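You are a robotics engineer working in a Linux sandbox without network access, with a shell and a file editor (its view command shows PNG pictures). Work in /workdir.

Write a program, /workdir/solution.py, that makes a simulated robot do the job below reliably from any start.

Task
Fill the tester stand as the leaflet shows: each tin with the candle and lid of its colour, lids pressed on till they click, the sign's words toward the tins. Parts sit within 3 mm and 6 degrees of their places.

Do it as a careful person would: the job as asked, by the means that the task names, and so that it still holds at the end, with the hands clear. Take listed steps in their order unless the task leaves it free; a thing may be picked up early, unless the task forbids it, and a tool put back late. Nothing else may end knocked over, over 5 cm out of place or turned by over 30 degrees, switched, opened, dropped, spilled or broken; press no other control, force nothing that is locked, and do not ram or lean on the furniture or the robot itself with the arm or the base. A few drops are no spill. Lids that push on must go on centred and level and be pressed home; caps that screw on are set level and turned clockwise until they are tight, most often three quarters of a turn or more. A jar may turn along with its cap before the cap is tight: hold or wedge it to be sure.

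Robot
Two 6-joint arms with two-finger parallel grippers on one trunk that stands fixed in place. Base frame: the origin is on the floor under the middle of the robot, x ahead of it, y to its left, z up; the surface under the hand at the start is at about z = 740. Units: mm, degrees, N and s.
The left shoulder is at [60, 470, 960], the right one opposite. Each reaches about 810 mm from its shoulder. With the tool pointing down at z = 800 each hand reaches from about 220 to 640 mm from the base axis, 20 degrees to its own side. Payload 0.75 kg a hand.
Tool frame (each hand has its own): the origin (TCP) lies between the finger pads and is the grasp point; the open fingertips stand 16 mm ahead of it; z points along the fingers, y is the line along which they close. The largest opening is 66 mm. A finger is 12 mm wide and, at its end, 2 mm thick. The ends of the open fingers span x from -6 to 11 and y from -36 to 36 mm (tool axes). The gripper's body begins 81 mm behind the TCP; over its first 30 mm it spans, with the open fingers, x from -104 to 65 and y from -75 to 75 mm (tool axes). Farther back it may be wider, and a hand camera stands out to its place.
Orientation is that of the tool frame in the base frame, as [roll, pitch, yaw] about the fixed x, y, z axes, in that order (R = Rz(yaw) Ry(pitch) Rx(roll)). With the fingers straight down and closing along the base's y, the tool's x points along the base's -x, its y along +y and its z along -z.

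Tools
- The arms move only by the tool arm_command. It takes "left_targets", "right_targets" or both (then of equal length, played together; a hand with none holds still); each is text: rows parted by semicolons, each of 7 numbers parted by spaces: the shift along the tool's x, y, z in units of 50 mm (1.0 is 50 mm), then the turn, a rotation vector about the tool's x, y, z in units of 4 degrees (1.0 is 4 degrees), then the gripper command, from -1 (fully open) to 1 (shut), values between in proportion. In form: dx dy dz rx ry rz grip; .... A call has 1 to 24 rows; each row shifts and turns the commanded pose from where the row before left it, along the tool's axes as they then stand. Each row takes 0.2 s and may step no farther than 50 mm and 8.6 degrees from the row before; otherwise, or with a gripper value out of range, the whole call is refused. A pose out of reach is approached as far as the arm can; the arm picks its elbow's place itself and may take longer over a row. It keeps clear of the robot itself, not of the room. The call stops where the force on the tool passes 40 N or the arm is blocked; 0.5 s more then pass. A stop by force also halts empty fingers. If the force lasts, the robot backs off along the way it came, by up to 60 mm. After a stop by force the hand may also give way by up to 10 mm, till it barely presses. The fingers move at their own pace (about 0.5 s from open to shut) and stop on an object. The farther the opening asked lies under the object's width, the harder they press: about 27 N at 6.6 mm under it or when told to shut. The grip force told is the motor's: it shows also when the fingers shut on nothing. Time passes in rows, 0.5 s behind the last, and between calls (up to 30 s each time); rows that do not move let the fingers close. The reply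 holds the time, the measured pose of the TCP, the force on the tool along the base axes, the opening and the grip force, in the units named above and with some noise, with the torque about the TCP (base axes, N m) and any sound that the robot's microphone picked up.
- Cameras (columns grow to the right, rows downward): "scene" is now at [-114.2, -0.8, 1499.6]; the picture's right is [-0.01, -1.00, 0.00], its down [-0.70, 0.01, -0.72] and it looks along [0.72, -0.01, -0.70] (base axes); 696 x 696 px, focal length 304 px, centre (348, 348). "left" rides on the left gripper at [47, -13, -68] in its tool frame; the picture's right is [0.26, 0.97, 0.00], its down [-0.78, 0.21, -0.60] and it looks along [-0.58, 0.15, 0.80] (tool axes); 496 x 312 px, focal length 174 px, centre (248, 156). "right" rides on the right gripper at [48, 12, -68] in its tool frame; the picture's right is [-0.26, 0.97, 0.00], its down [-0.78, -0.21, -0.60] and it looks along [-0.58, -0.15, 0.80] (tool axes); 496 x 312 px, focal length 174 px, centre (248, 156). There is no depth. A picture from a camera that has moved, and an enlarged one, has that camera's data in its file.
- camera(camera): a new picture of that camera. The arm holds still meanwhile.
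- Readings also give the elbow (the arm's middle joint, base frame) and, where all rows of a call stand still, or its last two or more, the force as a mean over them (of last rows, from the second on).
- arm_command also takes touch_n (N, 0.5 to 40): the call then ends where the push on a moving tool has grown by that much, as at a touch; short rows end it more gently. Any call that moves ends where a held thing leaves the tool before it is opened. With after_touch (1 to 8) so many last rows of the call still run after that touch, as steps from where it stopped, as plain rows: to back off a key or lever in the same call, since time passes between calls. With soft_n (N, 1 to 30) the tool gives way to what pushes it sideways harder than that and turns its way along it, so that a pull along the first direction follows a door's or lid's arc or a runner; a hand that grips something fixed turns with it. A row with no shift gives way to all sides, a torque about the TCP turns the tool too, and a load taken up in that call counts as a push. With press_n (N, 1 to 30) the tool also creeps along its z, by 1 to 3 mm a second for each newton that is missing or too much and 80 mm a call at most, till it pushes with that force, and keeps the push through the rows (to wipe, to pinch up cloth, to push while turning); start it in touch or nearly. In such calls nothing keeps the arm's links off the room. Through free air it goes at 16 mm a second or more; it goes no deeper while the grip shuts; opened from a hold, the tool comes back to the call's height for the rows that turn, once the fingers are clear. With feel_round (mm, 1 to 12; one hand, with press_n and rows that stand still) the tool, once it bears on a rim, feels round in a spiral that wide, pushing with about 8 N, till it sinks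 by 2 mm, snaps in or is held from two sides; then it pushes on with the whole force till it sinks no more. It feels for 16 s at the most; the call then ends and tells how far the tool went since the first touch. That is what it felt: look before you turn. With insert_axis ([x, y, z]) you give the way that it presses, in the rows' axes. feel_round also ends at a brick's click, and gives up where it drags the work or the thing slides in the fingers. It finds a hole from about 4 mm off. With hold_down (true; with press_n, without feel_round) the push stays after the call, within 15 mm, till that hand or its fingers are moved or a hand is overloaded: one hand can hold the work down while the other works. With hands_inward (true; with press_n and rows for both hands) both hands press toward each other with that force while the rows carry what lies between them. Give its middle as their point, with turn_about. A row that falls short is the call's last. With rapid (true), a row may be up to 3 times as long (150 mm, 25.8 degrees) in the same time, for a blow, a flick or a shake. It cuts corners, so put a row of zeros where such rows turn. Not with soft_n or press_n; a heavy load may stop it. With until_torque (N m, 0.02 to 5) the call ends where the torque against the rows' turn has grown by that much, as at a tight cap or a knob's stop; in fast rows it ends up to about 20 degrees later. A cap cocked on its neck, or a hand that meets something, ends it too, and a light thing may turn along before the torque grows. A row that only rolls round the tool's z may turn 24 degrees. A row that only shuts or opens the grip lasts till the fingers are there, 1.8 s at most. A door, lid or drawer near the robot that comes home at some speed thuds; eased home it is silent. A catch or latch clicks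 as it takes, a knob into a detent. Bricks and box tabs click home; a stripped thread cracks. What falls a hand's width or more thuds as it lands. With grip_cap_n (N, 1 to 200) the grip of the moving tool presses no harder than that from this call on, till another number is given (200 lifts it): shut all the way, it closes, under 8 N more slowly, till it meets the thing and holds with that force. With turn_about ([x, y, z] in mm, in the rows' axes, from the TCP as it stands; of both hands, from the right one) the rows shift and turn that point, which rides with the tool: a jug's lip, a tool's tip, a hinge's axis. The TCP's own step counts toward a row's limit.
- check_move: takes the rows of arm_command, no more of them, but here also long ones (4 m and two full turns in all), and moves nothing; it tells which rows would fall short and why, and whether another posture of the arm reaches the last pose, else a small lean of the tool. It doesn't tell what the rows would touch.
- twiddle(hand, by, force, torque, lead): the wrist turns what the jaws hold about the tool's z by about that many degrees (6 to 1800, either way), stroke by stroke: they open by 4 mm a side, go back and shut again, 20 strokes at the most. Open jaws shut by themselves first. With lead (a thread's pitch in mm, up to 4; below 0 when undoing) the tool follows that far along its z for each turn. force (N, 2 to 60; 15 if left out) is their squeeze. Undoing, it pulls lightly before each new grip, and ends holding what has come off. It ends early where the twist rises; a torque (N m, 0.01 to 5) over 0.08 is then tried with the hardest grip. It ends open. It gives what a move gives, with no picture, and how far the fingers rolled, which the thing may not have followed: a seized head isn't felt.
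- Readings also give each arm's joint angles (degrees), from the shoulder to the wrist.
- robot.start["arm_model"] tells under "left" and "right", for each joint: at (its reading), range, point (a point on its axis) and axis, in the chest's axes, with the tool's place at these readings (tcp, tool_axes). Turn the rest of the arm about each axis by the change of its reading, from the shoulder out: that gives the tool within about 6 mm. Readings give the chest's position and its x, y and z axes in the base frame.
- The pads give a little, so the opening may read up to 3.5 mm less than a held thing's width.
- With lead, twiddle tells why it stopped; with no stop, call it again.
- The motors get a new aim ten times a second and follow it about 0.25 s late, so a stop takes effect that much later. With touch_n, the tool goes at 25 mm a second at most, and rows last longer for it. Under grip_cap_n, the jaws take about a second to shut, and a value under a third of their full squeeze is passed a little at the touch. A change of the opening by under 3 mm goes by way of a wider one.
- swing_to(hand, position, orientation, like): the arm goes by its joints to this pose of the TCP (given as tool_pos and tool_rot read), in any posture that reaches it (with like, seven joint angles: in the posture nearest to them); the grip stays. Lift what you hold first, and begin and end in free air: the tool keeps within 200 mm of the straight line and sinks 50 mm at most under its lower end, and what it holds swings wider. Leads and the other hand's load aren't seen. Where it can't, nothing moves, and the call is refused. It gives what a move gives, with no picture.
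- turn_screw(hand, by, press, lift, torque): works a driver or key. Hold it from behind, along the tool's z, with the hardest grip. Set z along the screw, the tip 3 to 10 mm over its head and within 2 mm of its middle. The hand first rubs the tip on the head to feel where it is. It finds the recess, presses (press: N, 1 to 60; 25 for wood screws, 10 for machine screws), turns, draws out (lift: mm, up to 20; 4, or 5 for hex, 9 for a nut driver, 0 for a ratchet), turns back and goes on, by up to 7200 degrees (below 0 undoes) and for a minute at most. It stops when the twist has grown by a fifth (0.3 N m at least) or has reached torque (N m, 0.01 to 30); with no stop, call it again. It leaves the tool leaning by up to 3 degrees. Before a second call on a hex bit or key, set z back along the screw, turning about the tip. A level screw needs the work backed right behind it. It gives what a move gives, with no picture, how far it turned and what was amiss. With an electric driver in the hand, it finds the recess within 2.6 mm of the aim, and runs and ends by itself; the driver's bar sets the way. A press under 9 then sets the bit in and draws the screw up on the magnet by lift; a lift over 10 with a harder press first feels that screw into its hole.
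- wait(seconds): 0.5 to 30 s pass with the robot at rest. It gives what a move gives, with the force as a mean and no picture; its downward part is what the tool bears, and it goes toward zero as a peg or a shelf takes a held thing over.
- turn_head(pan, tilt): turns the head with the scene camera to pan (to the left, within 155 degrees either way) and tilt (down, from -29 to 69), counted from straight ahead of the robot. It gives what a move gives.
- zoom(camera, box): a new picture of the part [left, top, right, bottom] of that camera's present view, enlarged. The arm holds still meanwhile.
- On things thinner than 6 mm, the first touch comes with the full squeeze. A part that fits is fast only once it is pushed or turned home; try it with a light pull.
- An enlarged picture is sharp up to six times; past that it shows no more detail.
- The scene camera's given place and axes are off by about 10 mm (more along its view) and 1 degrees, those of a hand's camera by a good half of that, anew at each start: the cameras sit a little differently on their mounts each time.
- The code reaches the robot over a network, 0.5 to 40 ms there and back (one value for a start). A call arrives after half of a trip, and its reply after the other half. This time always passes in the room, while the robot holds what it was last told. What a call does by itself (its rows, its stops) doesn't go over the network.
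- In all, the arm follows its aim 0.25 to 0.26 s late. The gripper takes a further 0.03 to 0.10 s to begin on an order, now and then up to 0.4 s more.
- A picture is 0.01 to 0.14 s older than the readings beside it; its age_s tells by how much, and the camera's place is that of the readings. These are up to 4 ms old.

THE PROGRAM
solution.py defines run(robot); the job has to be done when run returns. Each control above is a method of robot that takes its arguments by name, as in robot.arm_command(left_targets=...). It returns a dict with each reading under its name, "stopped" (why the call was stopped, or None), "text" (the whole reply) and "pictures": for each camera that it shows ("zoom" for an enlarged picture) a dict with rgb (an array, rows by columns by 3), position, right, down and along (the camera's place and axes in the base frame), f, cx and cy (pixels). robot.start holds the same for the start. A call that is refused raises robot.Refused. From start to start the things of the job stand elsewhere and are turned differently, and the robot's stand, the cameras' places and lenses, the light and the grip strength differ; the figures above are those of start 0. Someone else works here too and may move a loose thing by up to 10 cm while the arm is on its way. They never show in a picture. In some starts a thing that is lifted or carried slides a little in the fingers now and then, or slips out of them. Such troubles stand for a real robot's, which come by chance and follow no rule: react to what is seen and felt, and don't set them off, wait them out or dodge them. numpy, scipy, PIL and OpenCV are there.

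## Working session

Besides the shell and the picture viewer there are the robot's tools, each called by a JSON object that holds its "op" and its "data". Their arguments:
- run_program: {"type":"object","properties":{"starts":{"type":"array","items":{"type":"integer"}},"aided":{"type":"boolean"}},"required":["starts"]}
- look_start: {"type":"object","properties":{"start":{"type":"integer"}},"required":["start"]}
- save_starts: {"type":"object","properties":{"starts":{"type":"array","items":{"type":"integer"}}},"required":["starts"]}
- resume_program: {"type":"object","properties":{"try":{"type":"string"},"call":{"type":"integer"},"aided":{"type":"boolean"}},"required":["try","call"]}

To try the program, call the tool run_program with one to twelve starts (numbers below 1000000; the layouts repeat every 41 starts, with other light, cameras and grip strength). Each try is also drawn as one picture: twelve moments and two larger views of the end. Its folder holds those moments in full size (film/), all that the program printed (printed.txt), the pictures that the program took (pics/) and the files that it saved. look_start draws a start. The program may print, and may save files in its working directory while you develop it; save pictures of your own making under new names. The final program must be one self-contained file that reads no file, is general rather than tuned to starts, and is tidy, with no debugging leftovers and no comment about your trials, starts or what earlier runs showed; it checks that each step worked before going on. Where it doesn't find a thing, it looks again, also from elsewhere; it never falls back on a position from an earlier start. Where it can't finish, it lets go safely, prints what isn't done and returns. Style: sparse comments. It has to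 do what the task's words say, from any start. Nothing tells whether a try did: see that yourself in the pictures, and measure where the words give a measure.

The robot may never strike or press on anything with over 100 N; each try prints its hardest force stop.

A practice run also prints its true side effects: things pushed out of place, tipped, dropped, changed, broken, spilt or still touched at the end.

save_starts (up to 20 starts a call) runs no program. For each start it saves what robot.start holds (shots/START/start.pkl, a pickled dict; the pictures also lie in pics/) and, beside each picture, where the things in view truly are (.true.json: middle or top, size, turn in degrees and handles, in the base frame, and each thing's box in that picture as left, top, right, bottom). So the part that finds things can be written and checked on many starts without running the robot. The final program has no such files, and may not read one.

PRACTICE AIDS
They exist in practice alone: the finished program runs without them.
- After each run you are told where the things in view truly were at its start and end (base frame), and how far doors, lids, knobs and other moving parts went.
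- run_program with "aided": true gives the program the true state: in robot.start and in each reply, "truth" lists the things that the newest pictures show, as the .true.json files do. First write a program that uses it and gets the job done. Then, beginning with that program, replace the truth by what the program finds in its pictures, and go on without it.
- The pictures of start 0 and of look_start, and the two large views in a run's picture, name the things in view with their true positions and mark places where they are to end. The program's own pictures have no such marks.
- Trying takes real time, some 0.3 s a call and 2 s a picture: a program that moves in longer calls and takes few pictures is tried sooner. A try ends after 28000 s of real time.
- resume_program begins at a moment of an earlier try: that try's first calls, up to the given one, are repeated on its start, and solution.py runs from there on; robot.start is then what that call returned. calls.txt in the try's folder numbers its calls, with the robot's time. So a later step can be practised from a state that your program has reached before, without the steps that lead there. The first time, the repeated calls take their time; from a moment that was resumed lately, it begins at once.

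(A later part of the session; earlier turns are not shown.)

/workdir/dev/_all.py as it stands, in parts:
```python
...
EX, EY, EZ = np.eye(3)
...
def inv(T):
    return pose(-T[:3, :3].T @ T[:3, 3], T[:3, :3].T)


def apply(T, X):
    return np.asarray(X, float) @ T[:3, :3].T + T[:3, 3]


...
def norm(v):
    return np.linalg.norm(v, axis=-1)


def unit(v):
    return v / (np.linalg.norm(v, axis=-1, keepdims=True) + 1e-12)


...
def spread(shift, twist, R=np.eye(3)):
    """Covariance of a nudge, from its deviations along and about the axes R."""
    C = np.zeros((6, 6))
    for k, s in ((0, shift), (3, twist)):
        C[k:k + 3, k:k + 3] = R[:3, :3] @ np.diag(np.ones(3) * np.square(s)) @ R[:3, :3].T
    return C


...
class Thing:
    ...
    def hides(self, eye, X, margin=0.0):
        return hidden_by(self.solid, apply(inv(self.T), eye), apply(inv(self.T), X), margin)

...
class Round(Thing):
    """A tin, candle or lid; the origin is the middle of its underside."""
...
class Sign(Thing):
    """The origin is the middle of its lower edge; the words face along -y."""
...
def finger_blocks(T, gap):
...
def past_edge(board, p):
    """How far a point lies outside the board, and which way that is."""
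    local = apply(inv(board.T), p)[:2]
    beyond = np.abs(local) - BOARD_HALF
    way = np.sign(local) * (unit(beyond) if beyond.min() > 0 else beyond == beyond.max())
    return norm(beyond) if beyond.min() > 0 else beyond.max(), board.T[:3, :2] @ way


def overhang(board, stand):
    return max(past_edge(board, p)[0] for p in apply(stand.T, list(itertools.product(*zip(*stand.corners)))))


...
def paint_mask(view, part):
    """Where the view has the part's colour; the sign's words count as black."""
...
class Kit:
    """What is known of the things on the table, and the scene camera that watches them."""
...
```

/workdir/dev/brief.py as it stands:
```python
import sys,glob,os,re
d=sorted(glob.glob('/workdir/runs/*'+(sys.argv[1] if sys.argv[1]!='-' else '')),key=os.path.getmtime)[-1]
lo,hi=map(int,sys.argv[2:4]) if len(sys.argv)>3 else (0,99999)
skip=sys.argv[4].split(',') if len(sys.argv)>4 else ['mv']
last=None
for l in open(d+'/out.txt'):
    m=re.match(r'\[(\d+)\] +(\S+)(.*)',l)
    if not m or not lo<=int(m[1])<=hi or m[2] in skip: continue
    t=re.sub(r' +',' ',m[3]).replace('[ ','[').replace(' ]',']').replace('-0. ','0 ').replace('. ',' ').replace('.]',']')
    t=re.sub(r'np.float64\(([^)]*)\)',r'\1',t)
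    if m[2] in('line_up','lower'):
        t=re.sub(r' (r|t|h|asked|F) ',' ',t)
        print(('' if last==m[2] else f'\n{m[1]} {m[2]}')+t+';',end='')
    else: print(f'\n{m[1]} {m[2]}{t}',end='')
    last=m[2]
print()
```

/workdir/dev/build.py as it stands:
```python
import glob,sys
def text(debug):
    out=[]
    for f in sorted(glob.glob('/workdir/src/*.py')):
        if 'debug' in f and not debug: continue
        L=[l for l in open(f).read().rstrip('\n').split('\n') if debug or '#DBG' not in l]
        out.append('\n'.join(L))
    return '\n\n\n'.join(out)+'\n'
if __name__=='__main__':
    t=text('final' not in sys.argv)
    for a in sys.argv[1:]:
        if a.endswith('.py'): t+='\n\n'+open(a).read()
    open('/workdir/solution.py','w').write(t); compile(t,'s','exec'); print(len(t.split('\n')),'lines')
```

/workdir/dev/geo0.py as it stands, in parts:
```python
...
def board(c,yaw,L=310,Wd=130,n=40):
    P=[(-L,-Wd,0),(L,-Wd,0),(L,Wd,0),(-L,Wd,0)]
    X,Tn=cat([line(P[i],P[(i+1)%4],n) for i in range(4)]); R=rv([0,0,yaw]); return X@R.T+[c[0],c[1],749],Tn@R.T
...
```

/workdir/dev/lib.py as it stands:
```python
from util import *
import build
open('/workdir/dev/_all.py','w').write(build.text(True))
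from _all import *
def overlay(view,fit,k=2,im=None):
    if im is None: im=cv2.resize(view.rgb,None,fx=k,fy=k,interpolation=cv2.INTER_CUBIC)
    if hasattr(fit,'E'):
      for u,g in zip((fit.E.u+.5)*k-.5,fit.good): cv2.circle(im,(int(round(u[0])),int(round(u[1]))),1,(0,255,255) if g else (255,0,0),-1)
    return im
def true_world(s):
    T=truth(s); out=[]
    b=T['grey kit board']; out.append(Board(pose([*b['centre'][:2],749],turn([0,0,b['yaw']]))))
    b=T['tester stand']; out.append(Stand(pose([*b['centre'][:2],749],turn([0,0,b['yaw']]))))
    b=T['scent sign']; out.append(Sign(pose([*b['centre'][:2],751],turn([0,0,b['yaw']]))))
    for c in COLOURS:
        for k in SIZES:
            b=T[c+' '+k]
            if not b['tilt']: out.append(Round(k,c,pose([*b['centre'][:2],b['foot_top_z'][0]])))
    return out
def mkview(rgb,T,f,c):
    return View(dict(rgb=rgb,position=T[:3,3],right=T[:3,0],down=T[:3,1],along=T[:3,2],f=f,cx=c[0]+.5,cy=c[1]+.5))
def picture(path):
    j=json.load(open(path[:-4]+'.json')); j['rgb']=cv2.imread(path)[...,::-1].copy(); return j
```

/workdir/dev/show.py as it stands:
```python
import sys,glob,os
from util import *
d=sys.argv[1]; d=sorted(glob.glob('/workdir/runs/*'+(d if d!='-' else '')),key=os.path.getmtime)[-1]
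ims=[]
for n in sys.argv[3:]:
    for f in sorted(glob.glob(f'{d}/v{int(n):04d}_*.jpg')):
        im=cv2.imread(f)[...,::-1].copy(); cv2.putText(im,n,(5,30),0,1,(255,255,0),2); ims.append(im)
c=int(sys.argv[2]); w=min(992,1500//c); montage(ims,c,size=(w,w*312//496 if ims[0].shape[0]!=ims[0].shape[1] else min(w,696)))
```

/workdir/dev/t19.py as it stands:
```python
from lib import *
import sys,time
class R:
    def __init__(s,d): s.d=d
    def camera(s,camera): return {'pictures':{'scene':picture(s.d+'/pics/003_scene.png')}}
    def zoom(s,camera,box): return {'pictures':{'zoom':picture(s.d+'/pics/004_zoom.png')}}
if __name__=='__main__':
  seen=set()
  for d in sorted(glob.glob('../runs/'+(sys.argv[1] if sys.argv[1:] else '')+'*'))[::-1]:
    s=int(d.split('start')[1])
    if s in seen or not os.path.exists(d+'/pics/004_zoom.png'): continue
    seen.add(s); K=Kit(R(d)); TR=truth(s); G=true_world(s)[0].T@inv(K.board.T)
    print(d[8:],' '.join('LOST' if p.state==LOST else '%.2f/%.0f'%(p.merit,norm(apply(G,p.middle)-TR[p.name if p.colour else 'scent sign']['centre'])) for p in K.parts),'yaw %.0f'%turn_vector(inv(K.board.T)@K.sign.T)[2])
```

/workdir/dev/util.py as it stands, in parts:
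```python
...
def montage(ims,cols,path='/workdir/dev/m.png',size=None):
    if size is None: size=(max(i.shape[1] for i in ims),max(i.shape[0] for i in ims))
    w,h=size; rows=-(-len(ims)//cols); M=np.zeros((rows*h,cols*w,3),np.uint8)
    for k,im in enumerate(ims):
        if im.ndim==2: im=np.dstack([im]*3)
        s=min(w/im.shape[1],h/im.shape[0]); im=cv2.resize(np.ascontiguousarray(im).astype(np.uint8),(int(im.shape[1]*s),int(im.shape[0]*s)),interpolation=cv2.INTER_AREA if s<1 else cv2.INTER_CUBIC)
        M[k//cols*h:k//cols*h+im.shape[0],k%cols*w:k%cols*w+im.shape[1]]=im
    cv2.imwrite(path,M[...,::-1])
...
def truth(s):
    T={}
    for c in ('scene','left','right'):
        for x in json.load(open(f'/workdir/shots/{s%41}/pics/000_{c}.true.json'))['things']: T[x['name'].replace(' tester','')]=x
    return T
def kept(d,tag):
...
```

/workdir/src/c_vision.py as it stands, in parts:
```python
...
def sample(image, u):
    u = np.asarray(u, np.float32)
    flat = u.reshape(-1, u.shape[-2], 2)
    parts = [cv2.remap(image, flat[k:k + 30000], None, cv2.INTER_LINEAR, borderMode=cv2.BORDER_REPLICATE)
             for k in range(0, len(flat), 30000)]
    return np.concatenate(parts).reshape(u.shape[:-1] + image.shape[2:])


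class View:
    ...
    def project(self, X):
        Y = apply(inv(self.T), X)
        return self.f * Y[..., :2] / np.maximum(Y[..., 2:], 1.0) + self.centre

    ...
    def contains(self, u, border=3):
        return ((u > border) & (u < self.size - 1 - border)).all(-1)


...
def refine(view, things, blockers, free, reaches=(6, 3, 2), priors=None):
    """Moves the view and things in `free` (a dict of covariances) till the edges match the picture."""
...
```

View /workdir/dev/m.png

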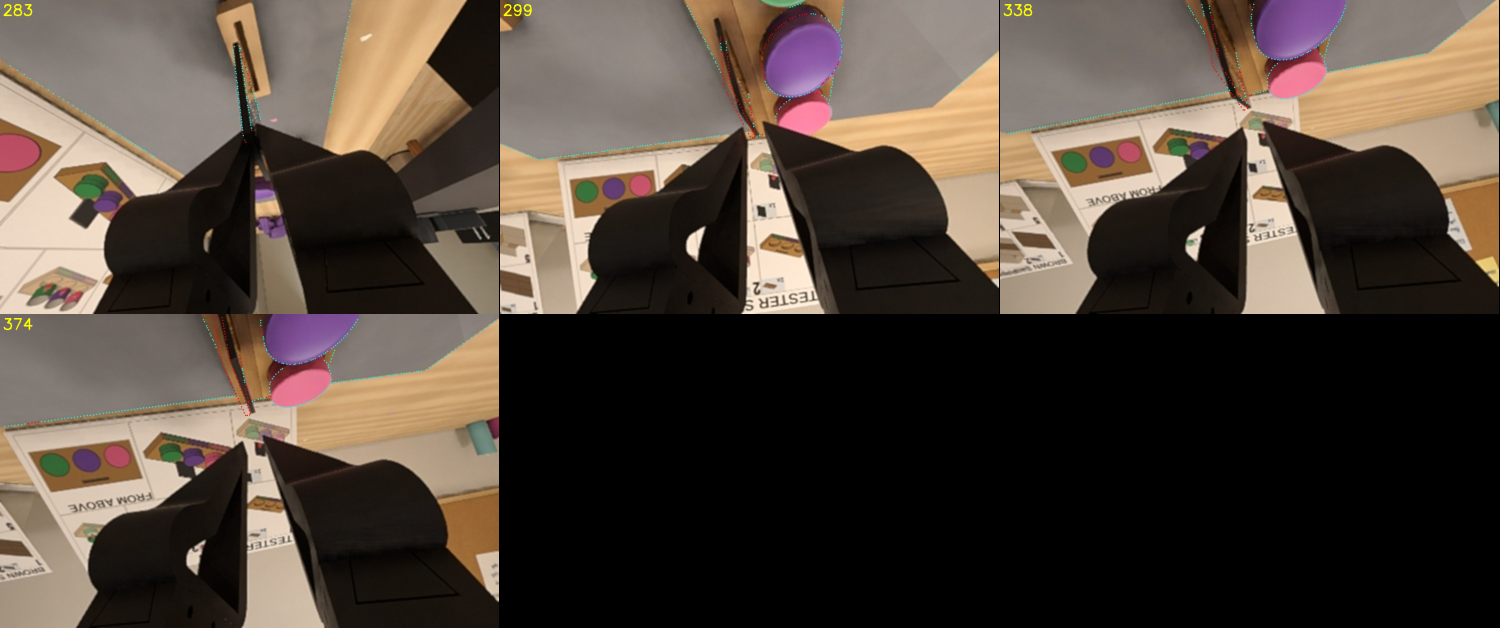

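```bash
cd /workdir/dev; cat > sg.py <<'E'
import sys,glob,re
kind=sys.argv[1]
for pat in sys.argv[2:]:
  for d in sorted(glob.glob(f'/workdir/runs/{pat}*')):
    on=False; o=''
    for l in open(d+'/out.txt'):
        w=l.replace('[',' ').replace(']',' ').split()
        if len(w)<2: continue
        if w[1]=='PICK': pk=w[-2][0]+w[-1]; on=False
        if w[1]=='PUT':
            on=kind in l and 'True' in l
            if on: o+=f'\n{d[14:].replace("start","")} {w[0]} {pk}'
        if not on: continue
        if w[1]=='line_up': lu=f' | {w[3]},{w[5]}:'
        if w[1]=='lower': o+=lu+f' ({w[3]},{w[5]} h{w[7]} F{float(w[11]):.0f})'; lu=''
        if w[1]=='felt': o+=' FELT %.1f,%.1f h%.1f'%(float(w[2]),float(w[3]),float(w[5]))
        if w[1]=='CHECK': o+=' => '+' '.join(w[-3:]); on=False
    print(o,end='')
E
python3 sg.py sign 025 026 029
```

```text
025_0 357 r45 | -0.5,-0.1: (-0.1,-0.0 h11.0 F1) (0.3,0.6 h7.1 F2) (0.2,0.6 h4.6 F2) (0.3,0.5 h1.2 F1) (1.0,0.4 h-1.4 F4) (1.1,0.4 h-1.5 F4) => 0.1 -0.1 0.1
025_20 330 r40 | -0.0,-0.1: (-0.5,-0.1 h13.7 F1) (0.3,-0.2 h13.9 F4) FELT 7.0,-2.8 h-0.3 => 1.3 -0.5 1.5
025_3 332 r45 | -0.6,-0.2: (1.2,0.6 h13.2 F0) (1.9,0.7 h12.0 F1) (2.6,-1.5 h10.3 F3) FELT 1.6,-3.3 h-1.6 => 1.5 -1.6 0.7
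026_10 300 r55 | -0.2,0.4: (0.3,0.7 h13.4 F2) (0.7,-1.3 h12.2 F-0) (0.9,-1.8 h11.6 F2) FELT 1.3,-3.2 h-1.1 => 1.4 -1.1 0.3
026_11 283 r10 | -0.3,-0.5: (1.0,0.1 h14.8 F2) (0.7,0.3 h10.6 F1) (0.7,0.2 h6.6 F2) (1.4,0.1 h4.6 F2) (1.1,0.1 h0.4 F2) (2.5,-0.2 h-1.5 F8) => 0.9 0. 2.2
026_16 319 l40 | -0.6,0.3: (-0.2,-0.7 h13.2 F-0) (0.7,-0.9 h10.2 F2) (0.7,-0.7 h6.1 F2) (1.6,-0.2 h3.7 F2) (1.2,-0.5 h1.1 F3) (2.4,-0.4 h-0.4 F5) => 1.8 -2.6 1.
026_23 362 r10 | 0.1,0.6: (0.0,-0.4 h13.3 F1) (-0.7,-0.1 h8.6 F1) (0.9,-0.2 h5.3 F1) (-0.1,-0.3 h1.2 F1) (0.8,0.0 h-2.2 F2) (0.5,-0.5 h-3.8 F1) => 0.7 -0.2 1.
026_24 286 l55 | 0.1,0.1: (-0.4,0.9 h12.6 F-0) (0.1,-0.1 h11.2 F1) (1.0,-1.6 h10.0 F3) FELT 1.1,-1.4 h-2.4 => 1.1 -1.7 0.6
026_28 345 r24 | -0.3,0.1: (-1.3,-0.1 h12.3 F0) (0.0,-0.3 h10.2 F2) (-0.2,0.0 h8.8 F0) (-0.1,-0.3 h5.0 F0) (-0.3,0.0 h2.1 F2) (-0.1,0.1 h-1.3 F3) (1.9,0.1 h-1.5 F8) => 0.3 -0. 0.1
026_29 352 r50 | -0.7,-0.0: (1.1,1.1 h12.3 F2) (1.4,1.9 h12.3 F3) FELT 2.0,2.3 h-0.2 => 0.1 -0. 1.1
026_9 293 l24 | -0.6,-0.2: (0.8,0.2 h11.8 F0) (0.8,0.3 h10.9 F-0) (0.2,0.2 h6.2 F0) (-0.1,0.4 h1.0 F3) (0.0,0.4 h0.9 F5) => 0.2 -0. 0.
029_12 301 r10 | -0.5,0.4: (0.1,0.6 h9.7 F1) (0.9,0.6 h9.5 F2) (1.2,0.1 h6.7 F4) => 1. 0.5 0.8
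029_13 343 r24 | 0.4,0.6: (1.7,0.1 h15.9 F2) (2.4,0.7 h14.3 F2) (2.4,0.7 h11.1 F3) (2.3,0.6 h8.2 F2) (2.4,0.3 h4.1 F3) (4.0,0.3 h3.5 F15) => 1.2 -0.6 1.
029_14 310 r24 | 0.0,-0.1: (-1.2,-0.0 h12.7 F0) (-0.1,-0.2 h10.4 F3) (0.4,0.0 h10.1 F7) FELT 0.5,-0.2 h-1.7 => 0.5 0.3 0.3
029_15 301 l40 | -0.1,-0.1: (1.8,-0.5 h15.5 F-1) (2.4,-1.5 h13.9 F2) (2.9,-1.9 h13.1 F3) FELT 2.5,-2.5 h-0.5 => 4.2 -2.5 4.4
029_15 332 l24 | -0.2,-0.2: (0.2,-0.0 h10.6 F0) (0.4,-0.3 h9.0 F1) (0.3,-0.7 h4.2 F1) (0.6,-0.8 h-0.4 F2) (0.9,-0.7 h-2.1 F6) => 2.6 -2.9 4.3
029_17 283 r24 | -0.6,-0.0: (2.5,-0.8 h12.9 F7) FELT 3.2,-4.2 h6.9 => 4.2 3.4 9.9
029_17 322 r40 | 0.0,-0.0: (-0.4,-0.1 h11.1 F0) (1.0,-0.3 h9.4 F2) (1.7,0.5 h9.4 F4) FELT 4.5,3.0 h8.3 => 3.4 2.6 9.4
029_17 357 r40 | -0.0,-0.7: (-0.1,1.3 h11.9 F1) (0.6,1.0 h9.6 F2) (1.8,0.7 h9.5 F5) FELT 2.7,-3.7 h-4.4 => 4.8 -3.1 4.2
029_17 389 r24 | -0.1,0.4: (-0.7,-0.7 h10.8 F-0) (2.5,-0.9 h10.4 F5) FELT 6.4,-5.6 h-2.8 => 0.3 -0. 0.5
029_18 440 r17 | 0.2,0.4: (0.7,0.0 h13.0 F-0) (0.8,0.1 h10.5 F-1) (1.4,-0.0 h10.2 F2) (1.9,-0.1 h9.9 F5) FELT 1.9,0.6 h-0.7 => 0.7 0.5 0.6
029_8 346 r24 | -0.6,-0.5: (0.4,-0.7 h11.8 F-0) (0.6,-1.0 h8.0 F0) (1.0,-0.5 h6.4 F1) (1.0,-0.6 h2.3 F1) (2.1,-1.3 h0.7 F10) => 0.3 -0.5 0.5
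```

```bash
cd /workdir/dev; python3 brief.py 029_start18 236 294 mv,like,survey; python3 show.py 029_start18 2 243 260 277 292; python3 sg.py 'lid' 029
```

```text
236 look r [0.5 -0.1 -0.4 -0.1 -0.1 0.1] 220 0.92 pink lid [0.3 0.2 0 0 0 -0] 87 0.9
236 inspect pink lid [0 0 0 0 0 -0] [0.85, 0.8] z 740.0 tilt 0.0
237 gripped 56.0 [0.22 0 -0.54]
239 held [-0.5 -0.1 -0.8 0 -0.5 0.1] [0.4, 0.99, 0.95]
239 look r [0.4 0 0.2 0.1 0 -0.2] 104 0.96
239 PUT pink lid True
242 held [0.3 0.1 0 0 -0.1 -0] [0.94, 0.99, 0.94]
242 look r [0.9 -0.1 0.1 -0.1 -0.2 0.1] 256 0.84 stand [-0.9 0.8 0.4 0.2 0 -0.1] 115 1.0
244 held [0.1 0 -0.1 0 0.1 0.1] [0.91, 0.95, 0.92]
244 look r [0.1 0 -0.1 0 0 0] 227 0.9 stand [0 0.1 0.1 -0.1 0 -0] 114 0.99
244 askew [0.25 0.25 0.03]
244 line_up 0.1 0.8 7.9; -0.5 0.7 3.7; -0.5 -0.0 -0.8;
247 lower -0.2 -0.9 8.9 8.7 1.8; 0.7 -0.9 8.6 5.2 3.9;
250 !! {'stopped': 'stopped in row 2 (right hand): it sank and bears again, or is held from two sides; the commanded pose is now the measured one', 'the right tool went since the first touch': [-0.6, 0.3, -6.1], 'stopped in row 2 (right hand)': 'it sank and bears again, or is held from two sides; the commanded pose is now the measured one'}
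250 felt [0.26 0.11 0.01] 2.779697541123987
251 lower 4.5 0.1 10.4 -0.7 -4.5; 4.9 0.1 10.0 -4.2 -3.0; 4.9 0.2 6.5 -7.7 -2.1; 4.3 0.3 2.0 -11.2 -2.4; 5.1 -0.2 2.0 -14.7 -0.4;
256 !! {'heard': 'snap'}
256 lower 5.7 -0.5 -0.5 -18.2 1.6;
257 lowered 2.8 snap
260 look r [-0.3 0 -0.3 -0.1 0.1 0.1] 325 0.74 stand [1 0.5 0.1 -0.7 0.9 1] 71 0.91
260 inspect pink lid [-0.6 0.6 2 2.7 -7.2 -0.9] [0.34, 0.61] z 789.1 tilt 8.5
260 CHECK pink lid True [0.9 2 7.7]
261 PICK pink lid right 17
263 look r [-0.1 0.2 0.3 0.2 0 0] 353 0.84 pink lid [-0.6 -0.3 -0.2 1.5 0.4 0] 54 0.65
263 inspect pink lid [-1.3 -0.1 0.2 0.9 -4.3 0] [0.66, -0.05, 0.55, 0.31, 0.28] z 789.1 tilt 13.0
265 look r [0.2 -0.3 0.1 -0.1 -0.1 -0.1] 275 0.75 pink lid [-1.8 -1 -0.5 -1.3 1.2 0] 64 0.7
265 inspect pink lid [0.1 0.1 -0.2 0 -0.2 0] [0.66, -0.05, 0.15, 0.2, 0.29] z 788.4 tilt 11.5
265 line_up 7.2 -2.0 17.1; 0.1 -0.6 10.1; -0.2 0.3 3.3; -1.9 -0.5 -1.4; -0.3 0.7 -2.1; -0.3 0.7 10.1; 0.8 0.1 3.2; 1.3 -0.1 1.0;
272 look r [0 -0.4 0 -0.1 0 -0.1] 266 0.86 pink lid [-3.3 -1.7 -0.1 -1.3 2.1 0] 60 0.63
272 inspect pink lid [9.9 3.3 -0.8 -2.2 8.7 0.1] [0.6, -0.05, 0.02, 0.19, 0.19, 0.62] z 787.5 tilt 0.5
272 SETBACK the pink lid has moved under the fingers
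277 look r [-0.2 0.1 0.1 0 0 0.1] 345 0.81 stand [0.3 -0.4 -0.2 0.1 0.3 0.4] 71 0.96
277 inspect pink lid [-2 0 2.7 2.3 -8.4 -0.4] [0.52, 0.62] z 789.3 tilt 9.3
277 CHECK pink lid True [2 2.7 8.7]
277 PICK pink lid right 17
279 look r [0.1 -0.1 -0.3 0 0 -0.1] 329 0.81 pink lid [-2.2 -0.6 -0.2 0.8 -2.8 0] 58 0.68
279 inspect pink lid [0.2 0.1 -0.3 0.1 -0.7 -0] [0.67, -0.05, 0.52, 0.37, 0.29] z 788.8 tilt 12.9
281 look r [0 -0.2 0.2 -0.1 0 -0.1] 294 0.84 pink lid [-2.2 -1.1 -0.3 -0.7 1.7 0] 61 0.69
281 inspect pink lid [-0.1 0 0 -0.2 0.1 -0] [0.63, -0.05, 0.09, 0.24, 0.19] z 788.5 tilt 10.9
281 line_up 3.2 -0.8 10.4; 0.7 -0.3 3.4; -0.7 0.2 -0.9; -0.7 0.2 11.3; 1.0 1.0 5.4; 1.7 1.1 0.5; 0.7 0.1 0.4;
287 look r [-0.3 -0.2 -0.1 0 0 -0.1] 298 0.87 pink lid [-2.2 -1 -0.2 -0.2 1.4 0] 60 0.63
287 inspect pink lid [11.3 4.3 -1.5 -2.9 8.3 -0.1] [0.59, -0.05, -0.05, 0.19, 0.17, 0.78] z 786.8 tilt 0.8
287 SETBACK the pink lid has moved under the fingers
292 look r [0.1 0.1 0 0 0 0.1] 318 0.75 stand [0.3 -0.4 0.1 -0.2 -0.3 0] 72 1.0
292 inspect pink lid [1.5 1.5 -0.5 0.2 0.3 -0] [0.85, 0.63] z 786.6 tilt 0.6
292 CHECK pink lid True [2.1 -0.5 0.4]
292 PRESS pink lid
293 line_up -0.2 0.3 12.9; -1.1 0.0 7.6;

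029_12 245 r10 | -0.6,0.0: (0.1,-0.3 h7.6 F0) (-0.7,-0.6 h1.3 F-1) (1.1,-0.5 h-0.8 F1) => 0.2 -0.1 0.1
029_12 272 r24 | -0.6,-0.3: (0.1,-0.0 h7.8 F2) (-0.5,-0.3 h4.6 F2) (-0.7,-0.3 h0.7 F2) (0.5,-0.2 h-0.2 F3) => 0.1 0.2 0.3
029_13 254 r10 | 0.2,0.1: (0.9,-0.6 h8.8 F1) (1.6,-0.4 h6.3 F2) (1.5,0.1 h2.1 F3) (1.0,-0.0 h-0.5 F6) => 0.6 -0.5 0.5
029_13 287 r24 | -0.1,-0.2: (1.0,-1.2 h9.8 F0) (1.3,-1.1 h9.2 F2) (0.6,-0.4 h1.1 F1) (1.7,-0.8 h-1.0 F4) => 0.2 -0.1 0.6
029_13 313 r40 | 0.3,0.0: (-0.3,-0.1 h7.1 F-0) (-0.4,-0.2 h3.4 F-0) (-0.1,-0.2 h0.9 F1) (1.0,-0.3 h0.3 F2) (1.9,0.1 h-0.2 F6) => 1.1 -0.5 0.7
029_14 210 r0 | -0.4,-0.0: (2.1,-0.6 h11.2 F3) (2.5,-0.2 h8.4 F10) FELT 2.0,-1.6 h1.2 (2.0,-1.3 h1.3 F-5) (2.0,-1.1 h1.3 F-4) (3.1,-1.1 h2.0 F-4) (3.8,-0.8 h1.8 F-3) (4.7,-0.2 h0.6 F3) => 0.4 -1.6 1.7
029_14 249 r17 | -0.2,0.4: (0.8,0.1 h10.1 F2) (0.5,-0.1 h8.9 F0) (1.3,-0.1 h8.5 F3) FELT 2.7,-0.5 h-0.4 => 1. 0.1 0.5
029_14 280 r35 | -0.3,0.5: (-0.6,0.4 h8.1 F-1) (-0.6,0.2 h3.6 F-1) (-0.1,0.5 h0.8 F0) (0.1,0.3 h-0.0 F2) => 0.3 0.2 0.5
029_15 199 r40 | 0.6,-0.3: (0.7,-0.2 h8.9 F1) (0.1,-0.2 h4.9 F1) (1.4,-0.1 h2.3 F1) (1.3,-0.0 h-0.1 F3) => 1. 0.1 0.1
029_15 229 l24 | -0.0,0.2: (0.5,0.3 h9.1 F1) (2.1,-0.5 h8.5 F4) FELT 2.2,-1.1 h-1.2 => 0.8 -1.1 1.5
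029_15 259 r10 | -0.1,-0.0: (2.6,0.1 h9.5 F0) (2.1,0.0 h7.9 F4) (2.5,-0.3 h5.6 F3) (2.2,-0.1 h2.2 F7) (2.3,-0.2 h2.2 F2) (2.9,-0.4 h1.5 F6) (3.4,-0.4 h1.2 F8) (3.7,0.0 h-2.4 F10) => 0.4 -0.1 0.
029_17 197 r40 | -0.8,-0.0: (0.4,0.6 h5.7 F-1) (0.2,0.3 h2.3 F-0) (0.5,0.1 h0.4 F2) => 0.3 0. 0.1
029_17 223 r24 | -0.7,-0.2: (1.3,-0.3 h9.4 F2) (1.7,0.0 h4.7 F2) (2.8,0.2 h3.5 F2) (2.5,-0.1 h-0.6 F11) => 1.4 0. 0.
029_17 253 l17 | -0.1,0.0: (0.4,-0.1 h10.4 F0) (1.0,0.1 h7.1 F-1) (0.3,-0.5 h2.8 F-1) (1.0,-0.9 h0.6 F1) (1.7,-0.5 h-0.1 F5) => 0.2 -0.1 0.
029_18 239 r10 | -0.5,-0.0: (-0.2,-0.9 h8.9 F2) (0.7,-0.9 h8.6 F4) FELT 0.3,0.1 h2.8 (4.5,0.1 h10.4 F-4) (4.9,0.1 h10.0 F-3) (4.9,0.2 h6.5 F-2) (4.3,0.3 h2.0 F-2) (5.1,-0.2 h2.0 F-0) (5.7,-0.5 h-0.5 F2) => 0.9 2. 7.7
029_18 381 r24 | -0.7,-0.0: (0.2,0.0 h9.6 F0) (0.8,-0.1 h7.9 F0) (0.7,0.5 h3.6 F-0) (0.6,0.5 h0.4 F0) (1.3,0.2 h-0.5 F2) => 0.3 -0.1 0.3
029_18 409 r30 | 0.2,0.5: (-0.4,-0.2 h9.6 F0) (0.4,-0.3 h7.1 F1) (0.3,0.0 h2.5 F1) (1.2,-0.3 h1.2 F2) (2.1,0.8 h-0.8 F8) => 1.5 -0.6 0.9
029_8 260 r17 | 0.1,0.5: (-0.1,0.6 h10.0 F1) (0.7,0.6 h7.0 F1) (0.2,1.4 h3.2 F3) => 0.2 -0.1 0.7
029_8 286 r10 | -0.1,0.2: (1.1,0.1 h10.3 F2) (0.8,-0.1 h6.1 F2) (-0.1,-0.1 h2.1 F1) (0.5,0.1 h0.8 F4) => 1. -0.3 0.3
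029_8 314 r0 | -0.4,0.3: (0.3,-0.1 h7.9 F1) (0.6,-0.4 h5.2 F1) (0.7,-0.5 h2.6 F1) (1.2,-0.6 h0.9 F4) (1.2,-0.5 h0.4 F1) => 0.4 -0.3 0.1
```

View /workdir/dev/m.png

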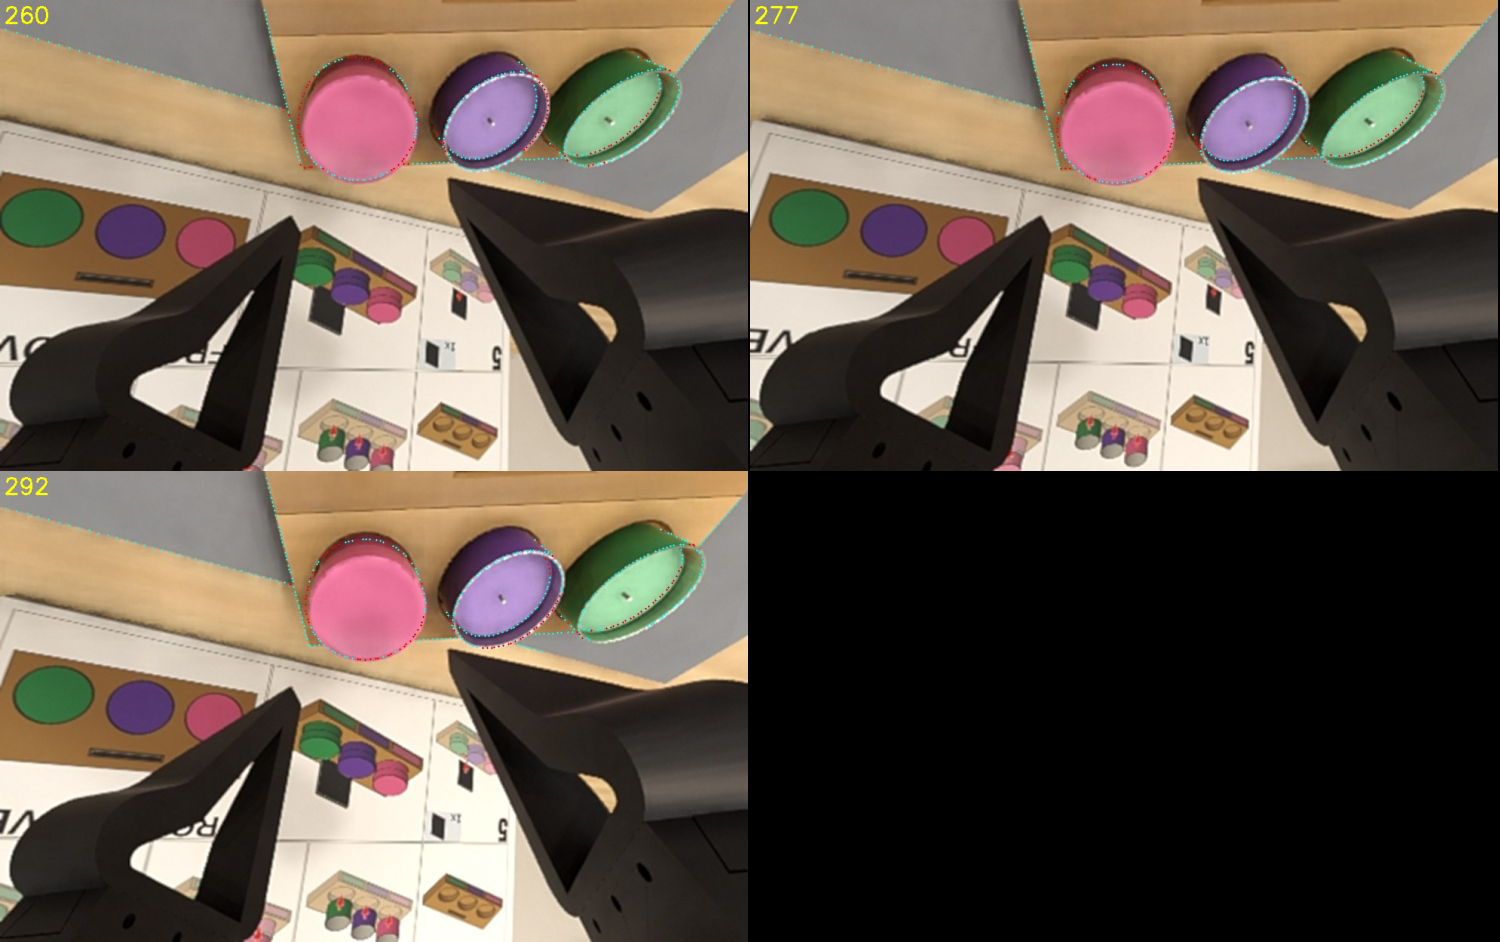

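```bash
cd /workdir/dev; python3 brief.py 029_start18 247 254 like,survey,lower; grep -E "^ ?(249|250|251|252)\b" ../runs/029_start18/calls.txt | cut -c1-250; python3 brief.py 029_start14 224 227 like,survey,lower; grep -h "first touch" ../runs/02[5689]*/out.txt | grep -c stopped;  grep -h "first touch" ../runs/02[5689]*/out.txt | grep -vc stopped; grep -h "'stopped'" ../runs/02[5689]*/out.txt | sed 's/.*hand)//' | sort | uniq -c
```

```text
247 mv r [574.1 -132.2 798.7] err [0 0 0 0 0 0] F [-3 -1 4] gap 56.0 ..... lag [-0.14 -0.26 -0.15 -0.06 -0.33 0.13] q [33 53 -38 0 62 -2]
248 mv r [574.9 -131.7 798.4] err [0 0 0 0 0 0] F [-5 -3 6] gap 56.0 ..... lag [0.17 0.03 -0.17 -0.14 -0.39 0.47] q [33 54 -38 0 62 -2]
249 mv r [575 -131.6 798.4] err [0 0 0 0 0 0] F [-1 -2 6] gap 56.0 ..... lag [0.08 -0.28 -0.19 -0.12 0 0.38] q [33 54 -38 0 62 -2]
250 !! {'stopped': 'stopped in row 2 (right hand): it sank and bears again, or is held from two sides; the commanded pose is now the measured one', 'the right tool went since the first touch': [-0.6, 0.3, -6.1], 'stopped in row 2 (right hand)': 'it sank and bears again, or is held from two sides; the commanded pose is now the measured one'}
250 felt [0.26 0.11 0.01] 2.779697541123987
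251 mv r [577.5 -128.9 800.4] err [0 0 0 0 0 0] F [-8 -5 0] gap 56.0 ..... lag [0.08 0.64 -0.2 -0.02 0.03 0.08] q [33 54 -38 0 61 -2]
252 mv r [577.8 -128.7 800] err [0 0 0 0 0 0] F [-5 -3 2] gap 56.0 ..... lag [0.08 1.03 -0.32 -0.02 -0.16 0.08] q [33 54 -38 0 61 -2]
253 mv r [577.9 -128.5 796.5] err [0 0 0 0 0 0] F [-3 -4 3] gap 56.0 ..... lag [0.07 1.06 -0.43 -0.02 -0.11 0.08] q [33 54 -38 0 61 -2]
254 mv r [577.4 -128.7 792] err [0 0 0 0 0 0] F [-8 -4 2] gap 56.0 ..... lag [-0.27 0.95 -0.41 0.04 -0.24 -0.19] q [33 54 -38 0 61 -2]
249 293.0 s arm_command
250 298.2 s arm_command
251 299.0 s arm_command
252 299.7 s arm_command

224 mv r [452.2 -77.2 799.2] err [0 0 0 0 0 0] F [-6 -6 1] gap 55.0 ..... lag [0.07 -0.52 -0.37 -0.17 -0.17 0.2] q [46 50 -32 -3 71 -11]
225 !! {'stopped': 'stopped in row 2 (right hand): it sank and bears again, or is held from two sides; the commanded pose is now the measured one', 'the right tool went since the first touch': [0.8, -1.7, -7.5], 'stopped in row 2 (right hand)': 'it sank and bears again, or is held from two sides; the commanded pose is now the measured one'}
225 felt [2.01 -1.55 0.01] 1.1730441693050295
226 mv r [452.9 -78.5 791.7] err [0 0 0 0 0 0] F [1 1 1] gap 55.0 ..... lag [0.22 -0.16 0.05 -0.01 0.13 0.24] q [46 50 -31 -3 70 -11]
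227 mv r [452.8 -78.4 791.7] err [0 0 0 0 0 0] F [-1 -2 2] gap 55.0 ..... lag [0.21 0.2 0.02 -0.02 -0.2 0.26] q [46 50 -31 -3 70 -11]
26
48
     26 ': 'it sank and bears again, or is held from two sides; the commanded pose is now the measured one'}
```

```bash
cd /workdir/dev; grep "found sign" ../runs/02[569]*/out.txt | sed 's/.*runs.//; s/out.txt//' | awk '{printf "%s %s; ",$1,$4}'; python3 - <<'E'
from t19 import *
d='../runs/029_start8'; K=Kit(R(d)); v=K.zoom(K.board.p,600)
u=v.project(K.sign.middle).astype(int); sl=np.s_[u[1]-50:u[1]+50,u[0]-50:u[0]+50]
fit=refine(v,[K.sign],[],{K.sign:spread(.001,.001)},(2,))
print(K.sign.T, np.median(v.value), v.rgb[u[1]-12,u[0]])
o=overlay(v,fit,4)
montage([v.rgb,o[4*(u[1]-50):4*(u[1]+50),4*(u[0]-50):4*(u[0]+50)],255*paint_mask(v,K.sign)[sl]],3,size=(450,450))
E
```

```text
025_start0/:[4] 0.51; 025_start20/:[4] 0.45; 025_start24/:[4] 0.46; 025_start3/:[4] 0.49; 026_start10/:[4] 0.5; 026_start11/:[4] 0.51; 026_start16/:[4] 0.52; 026_start23/:[4] 0.44; 026_start24/:[4] 0.46; 026_start28/:[4] 0.49; 026_start29/:[4] 0.45; 026_start9/:[4] 0.46; 029_start12/:[4] 0.73; 029_start13/:[4] 0.77; 029_start14/:[4] 0.8; 029_start15/:[4] 0.77; 029_start17/:[4] 0.74; 029_start18/:[4] 0.78; 029_start8/:[4] 0.34; [[   0.01    1.      0.    426.85]
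 [  -1.      0.01   -0.   -286.05]
 [  -0.     -0.      1.    751.  ]
 [   0.      0.      0.      1.  ]] 176.8281 [30 65 37]
```

View /workdir/dev/m.png

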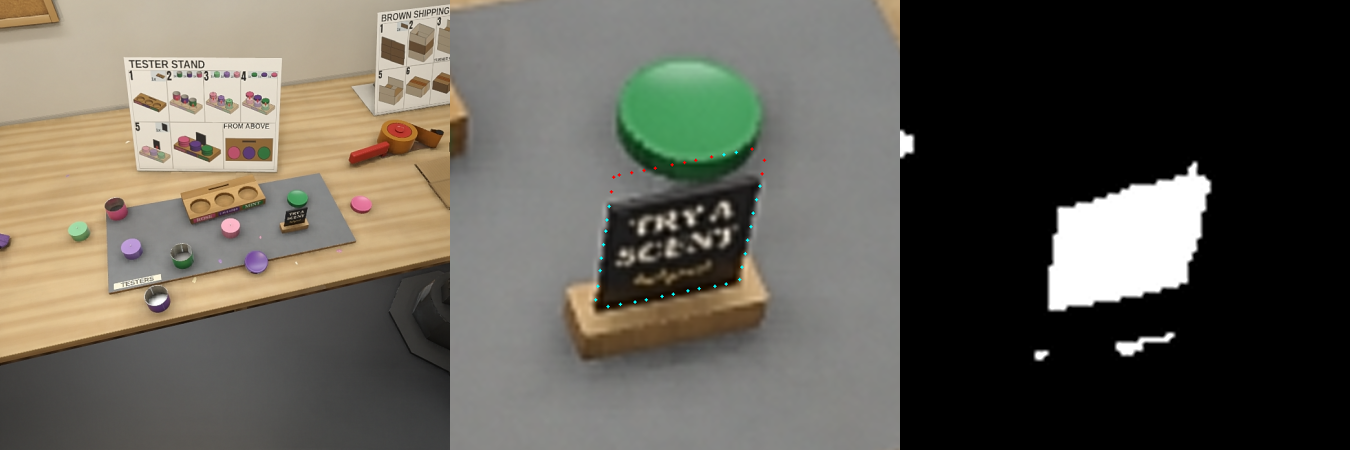

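```bash
cd /workdir/dev; cat > t23.py <<'E'
from lib import *
def detail(view,part):
    eye=apply(inv(part.T),view.T[:3,3])
    a,b=np.mgrid[-1:1:41j,-1:1:41j]
    if part.kind=='sign':
        X=np.dstack([20*a,0*a+2*np.sign(eye[1]),44+20*b]); slant=unit(eye-44*EZ)[1]; m=a<9
    else:
        r=25 if part.kind=='lid' else 10; top=eye[2]>part.height/2
        X=np.dstack([r*a,r*b,0*a+part.height*top]); slant=unit(eye-part.height*top*EZ)[2]; m=np.hypot(a,b)<=1
    k=int(1.5*view.f/norm(eye))*2+3
    g=np.log(view.image.sum(2)+60)
    k=np.ones((k,k))
    d=sample(cv2.morphologyEx(g,cv2.MORPH_GRADIENT,np.ones((3,3))),view.project(apply(part.T,X)))
    return d,m,X,slant
R={}
for run in ('026*','028*','029*'):
  for dd in sorted(glob.glob('../runs/'+run)):
    for n,rgb,T,f,c,kind,col,state,PT,tool,gap,ST in kept(dd[8:],'inspect'):
        if state!='loose' or ('028' in dd and not('start1' in dd and n>305 and col=='purple')): continue
        v=mkview(rgb,T,f,c); p=Sign(PT) if kind=='sign' else Round(kind,col,PT)
        if kind=='tin': continue
        d,m,X,sl=detail(v,p)
        W=apply(PT,X).reshape(-1,3)
        for b in finger_blocks(tool,gap): m=m&~b.hides(T[:3,3],W,3).reshape(m.shape)
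        m&=v.contains(v.project(apply(PT,X)))
        if m.mean()<0.4 or abs(sl)<0.3: continue
        R.setdefault((kind,col,'028' in dd),[]).append(np.percentile(d[m],[90,95,98]))
for dd in sorted(glob.glob('../runs/02[569]*')):
    from t19 import R as RR
    K=Kit(RR(dd)); d,m,X,sl=detail(K.zoom(K.board.p,600),K.sign); R.setdefault('scene sign',[]).append(np.percentile(d[m],[90,95,98]))
for k,v in R.items(): print(k,len(v),*np.percentile(v,[0,5,50,95,100],axis=0).T.round(2))
E
python3 t23.py; grep -h " inspect" ../runs/02[569]*/out.txt | sed 's/np.float64//g' | python3 -c "
import sys,re,numpy as np
R={}
for l in sys.stdin:
    g=re.findall(r'\[(.*?)\]',l); R.setdefault(l.split('[')[1].split()[-1],[]).append(max(map(float,re.findall(r'-?\d+\.?\d*',g[2]))))
for k,v in R.items(): print(k,len(v),sorted(v)[:14])"; python3 brief.py 029_start14 141 150 mv,line_up,like
```

```text
('candle', 'pink', False) 53 [0.03 0.03 0.07 0.23 0.37] [0.07 0.08 0.19 0.38 0.5 ] [0.09 0.14 0.28 0.52 0.64]
('candle', 'purple', False) 54 [0.05 0.05 0.12 0.36 0.39] [0.09 0.11 0.29 0.52 0.57] [0.13 0.17 0.38 0.63 0.68]
('candle', 'green', False) 50 [0.04 0.05 0.15 0.47 0.52] [0.13 0.18 0.32 0.61 0.71] [0.19 0.25 0.44 0.69 0.78]
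('lid', 'pink', False) 54 [0.02 0.03 0.04 0.07 0.09] [0.03 0.04 0.05 0.16 0.18] [0.03 0.04 0.07 0.24 0.25]
('lid', 'purple', False) 45 [0.03 0.03 0.05 0.08 0.08] [0.04 0.04 0.07 0.1  0.12] [0.04 0.05 0.1  0.16 0.21]
('lid', 'green', False) 47 [0.02 0.03 0.05 0.09 0.11] [0.03 0.03 0.08 0.13 0.17] [0.04 0.04 0.1  0.18 0.26]
('sign', None, False) 10 [0.92 0.93 1.04 1.17 1.17] [0.98 1.01 1.14 1.25 1.26] [1.05 1.09 1.21 1.32 1.32]
('lid', 'purple', True) 9 [0.19 0.19 0.23 0.36 0.36] [0.25 0.25 0.34 0.44 0.46] [0.33 0.33 0.42 0.52 0.52]
scene sign 19 [0.9  0.94 1.01 1.19 1.19] [0.95 1.   1.07 1.23 1.23] [1.01 1.06 1.12 1.27 1.27]
tin 253 [0.0, 0.03, 0.09, 0.2, 0.46, 0.51, 0.55, 0.59, 0.61, 0.61, 0.61, 0.62, 0.64, 0.64]
candle 259 [0.12, 0.18, 0.2, 0.2, 0.25, 0.44, 0.52, 0.58, 0.59, 0.59, 0.62, 0.65, 0.66, 0.66]
lid 249 [0.51, 0.59, 0.59, 0.61, 0.62, 0.62, 0.62, 0.63, 0.63, 0.63, 0.64, 0.65, 0.65, 0.65]
sign 110 [0.55, 0.57, 0.63, 0.64, 0.66, 0.66, 0.67, 0.68, 0.69, 0.69, 0.69, 0.71, 0.71, 0.72]

141 gripped 45.7 [-0.32 0 -0.21]
143 held [0 0 -0.2 0 -0.1 -0.3] [0.93, 1.01, 0.97]
143 look l [0.1 -0.4 0.4 -0.1 0 -0] 14 0.82
143 PUT purple candle True
145 held [0.1 0 -0.1 0 0 0.1] [0.94, 1.0, 0.98]
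145 look l [-0.2 0.2 1.2 0 -0.1 -0] 215 0.61 stand [-0.3 0.5 -1 1 0.1 -0.5] 24 0.34
145 SETBACK the stand is no longer where it was
148 survey board:0.98/239(0.0) stand:0.95/110(0.2) green candle:0.98/49(0.2) pink lid:0.97/35(0.2) purple lid:0.97/37(0.3) green lid:0.90/39(0.1) sign:1.00/28(0.3) pink tin:0.65/35 purple tin:0.79/33 green tin:0.71/32 pink candle:1.00/10
148 PUT purple candle True
150 held [0.1 0 -0.1 0 0 0.1] [0.95, 1.01, 0.97]
150 look l [0.2 0.3 1.8 0 -0.2 -0.1] 243 0.71 stand [-0.3 -0.3 -1 0.4 0.9 -0.3] 59 0.87
```

```bash
cd /workdir/dev; python3 - <<'E'
from lib import *
for s in range(31):
    T=truth(s); W=true_world(s); o=overhang(W[0],W[1])
    if o>0: print(s,T['tester stand']['tilt'],T['tester stand']['foot_top_z'],round(o),round(past_edge(W[0],W[1].p)[0]),end='; ')
E
python3 show.py 029_start14 2 145 150
```

```text
1 0 [749.0, 773.0] 35 -78; 6 0 [749.0, 773.0] 28 -85; 8 0 [749.0, 773.0] 17 -44; 11 1 [746.0, 773.0] 76 -32; 12 0 [749.0, 773.0] 19 -50; 13 0 [749.0, 773.0] 27 -70; 14 0 [749.0, 773.0] 23 -94; 16 0 [749.0, 773.0] 19 -52; 18 0 [749.0, 773.0] 19 -60; 20 0 [749.0, 773.0] 22 -95; 21 0 [749.0, 773.0] 9 -62; 23 7 [739.0, 778.0] 90 14; 27 0 [749.0, 773.0] 12 -61; 30 0 [749.0, 773.0] 3 -113; 
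```

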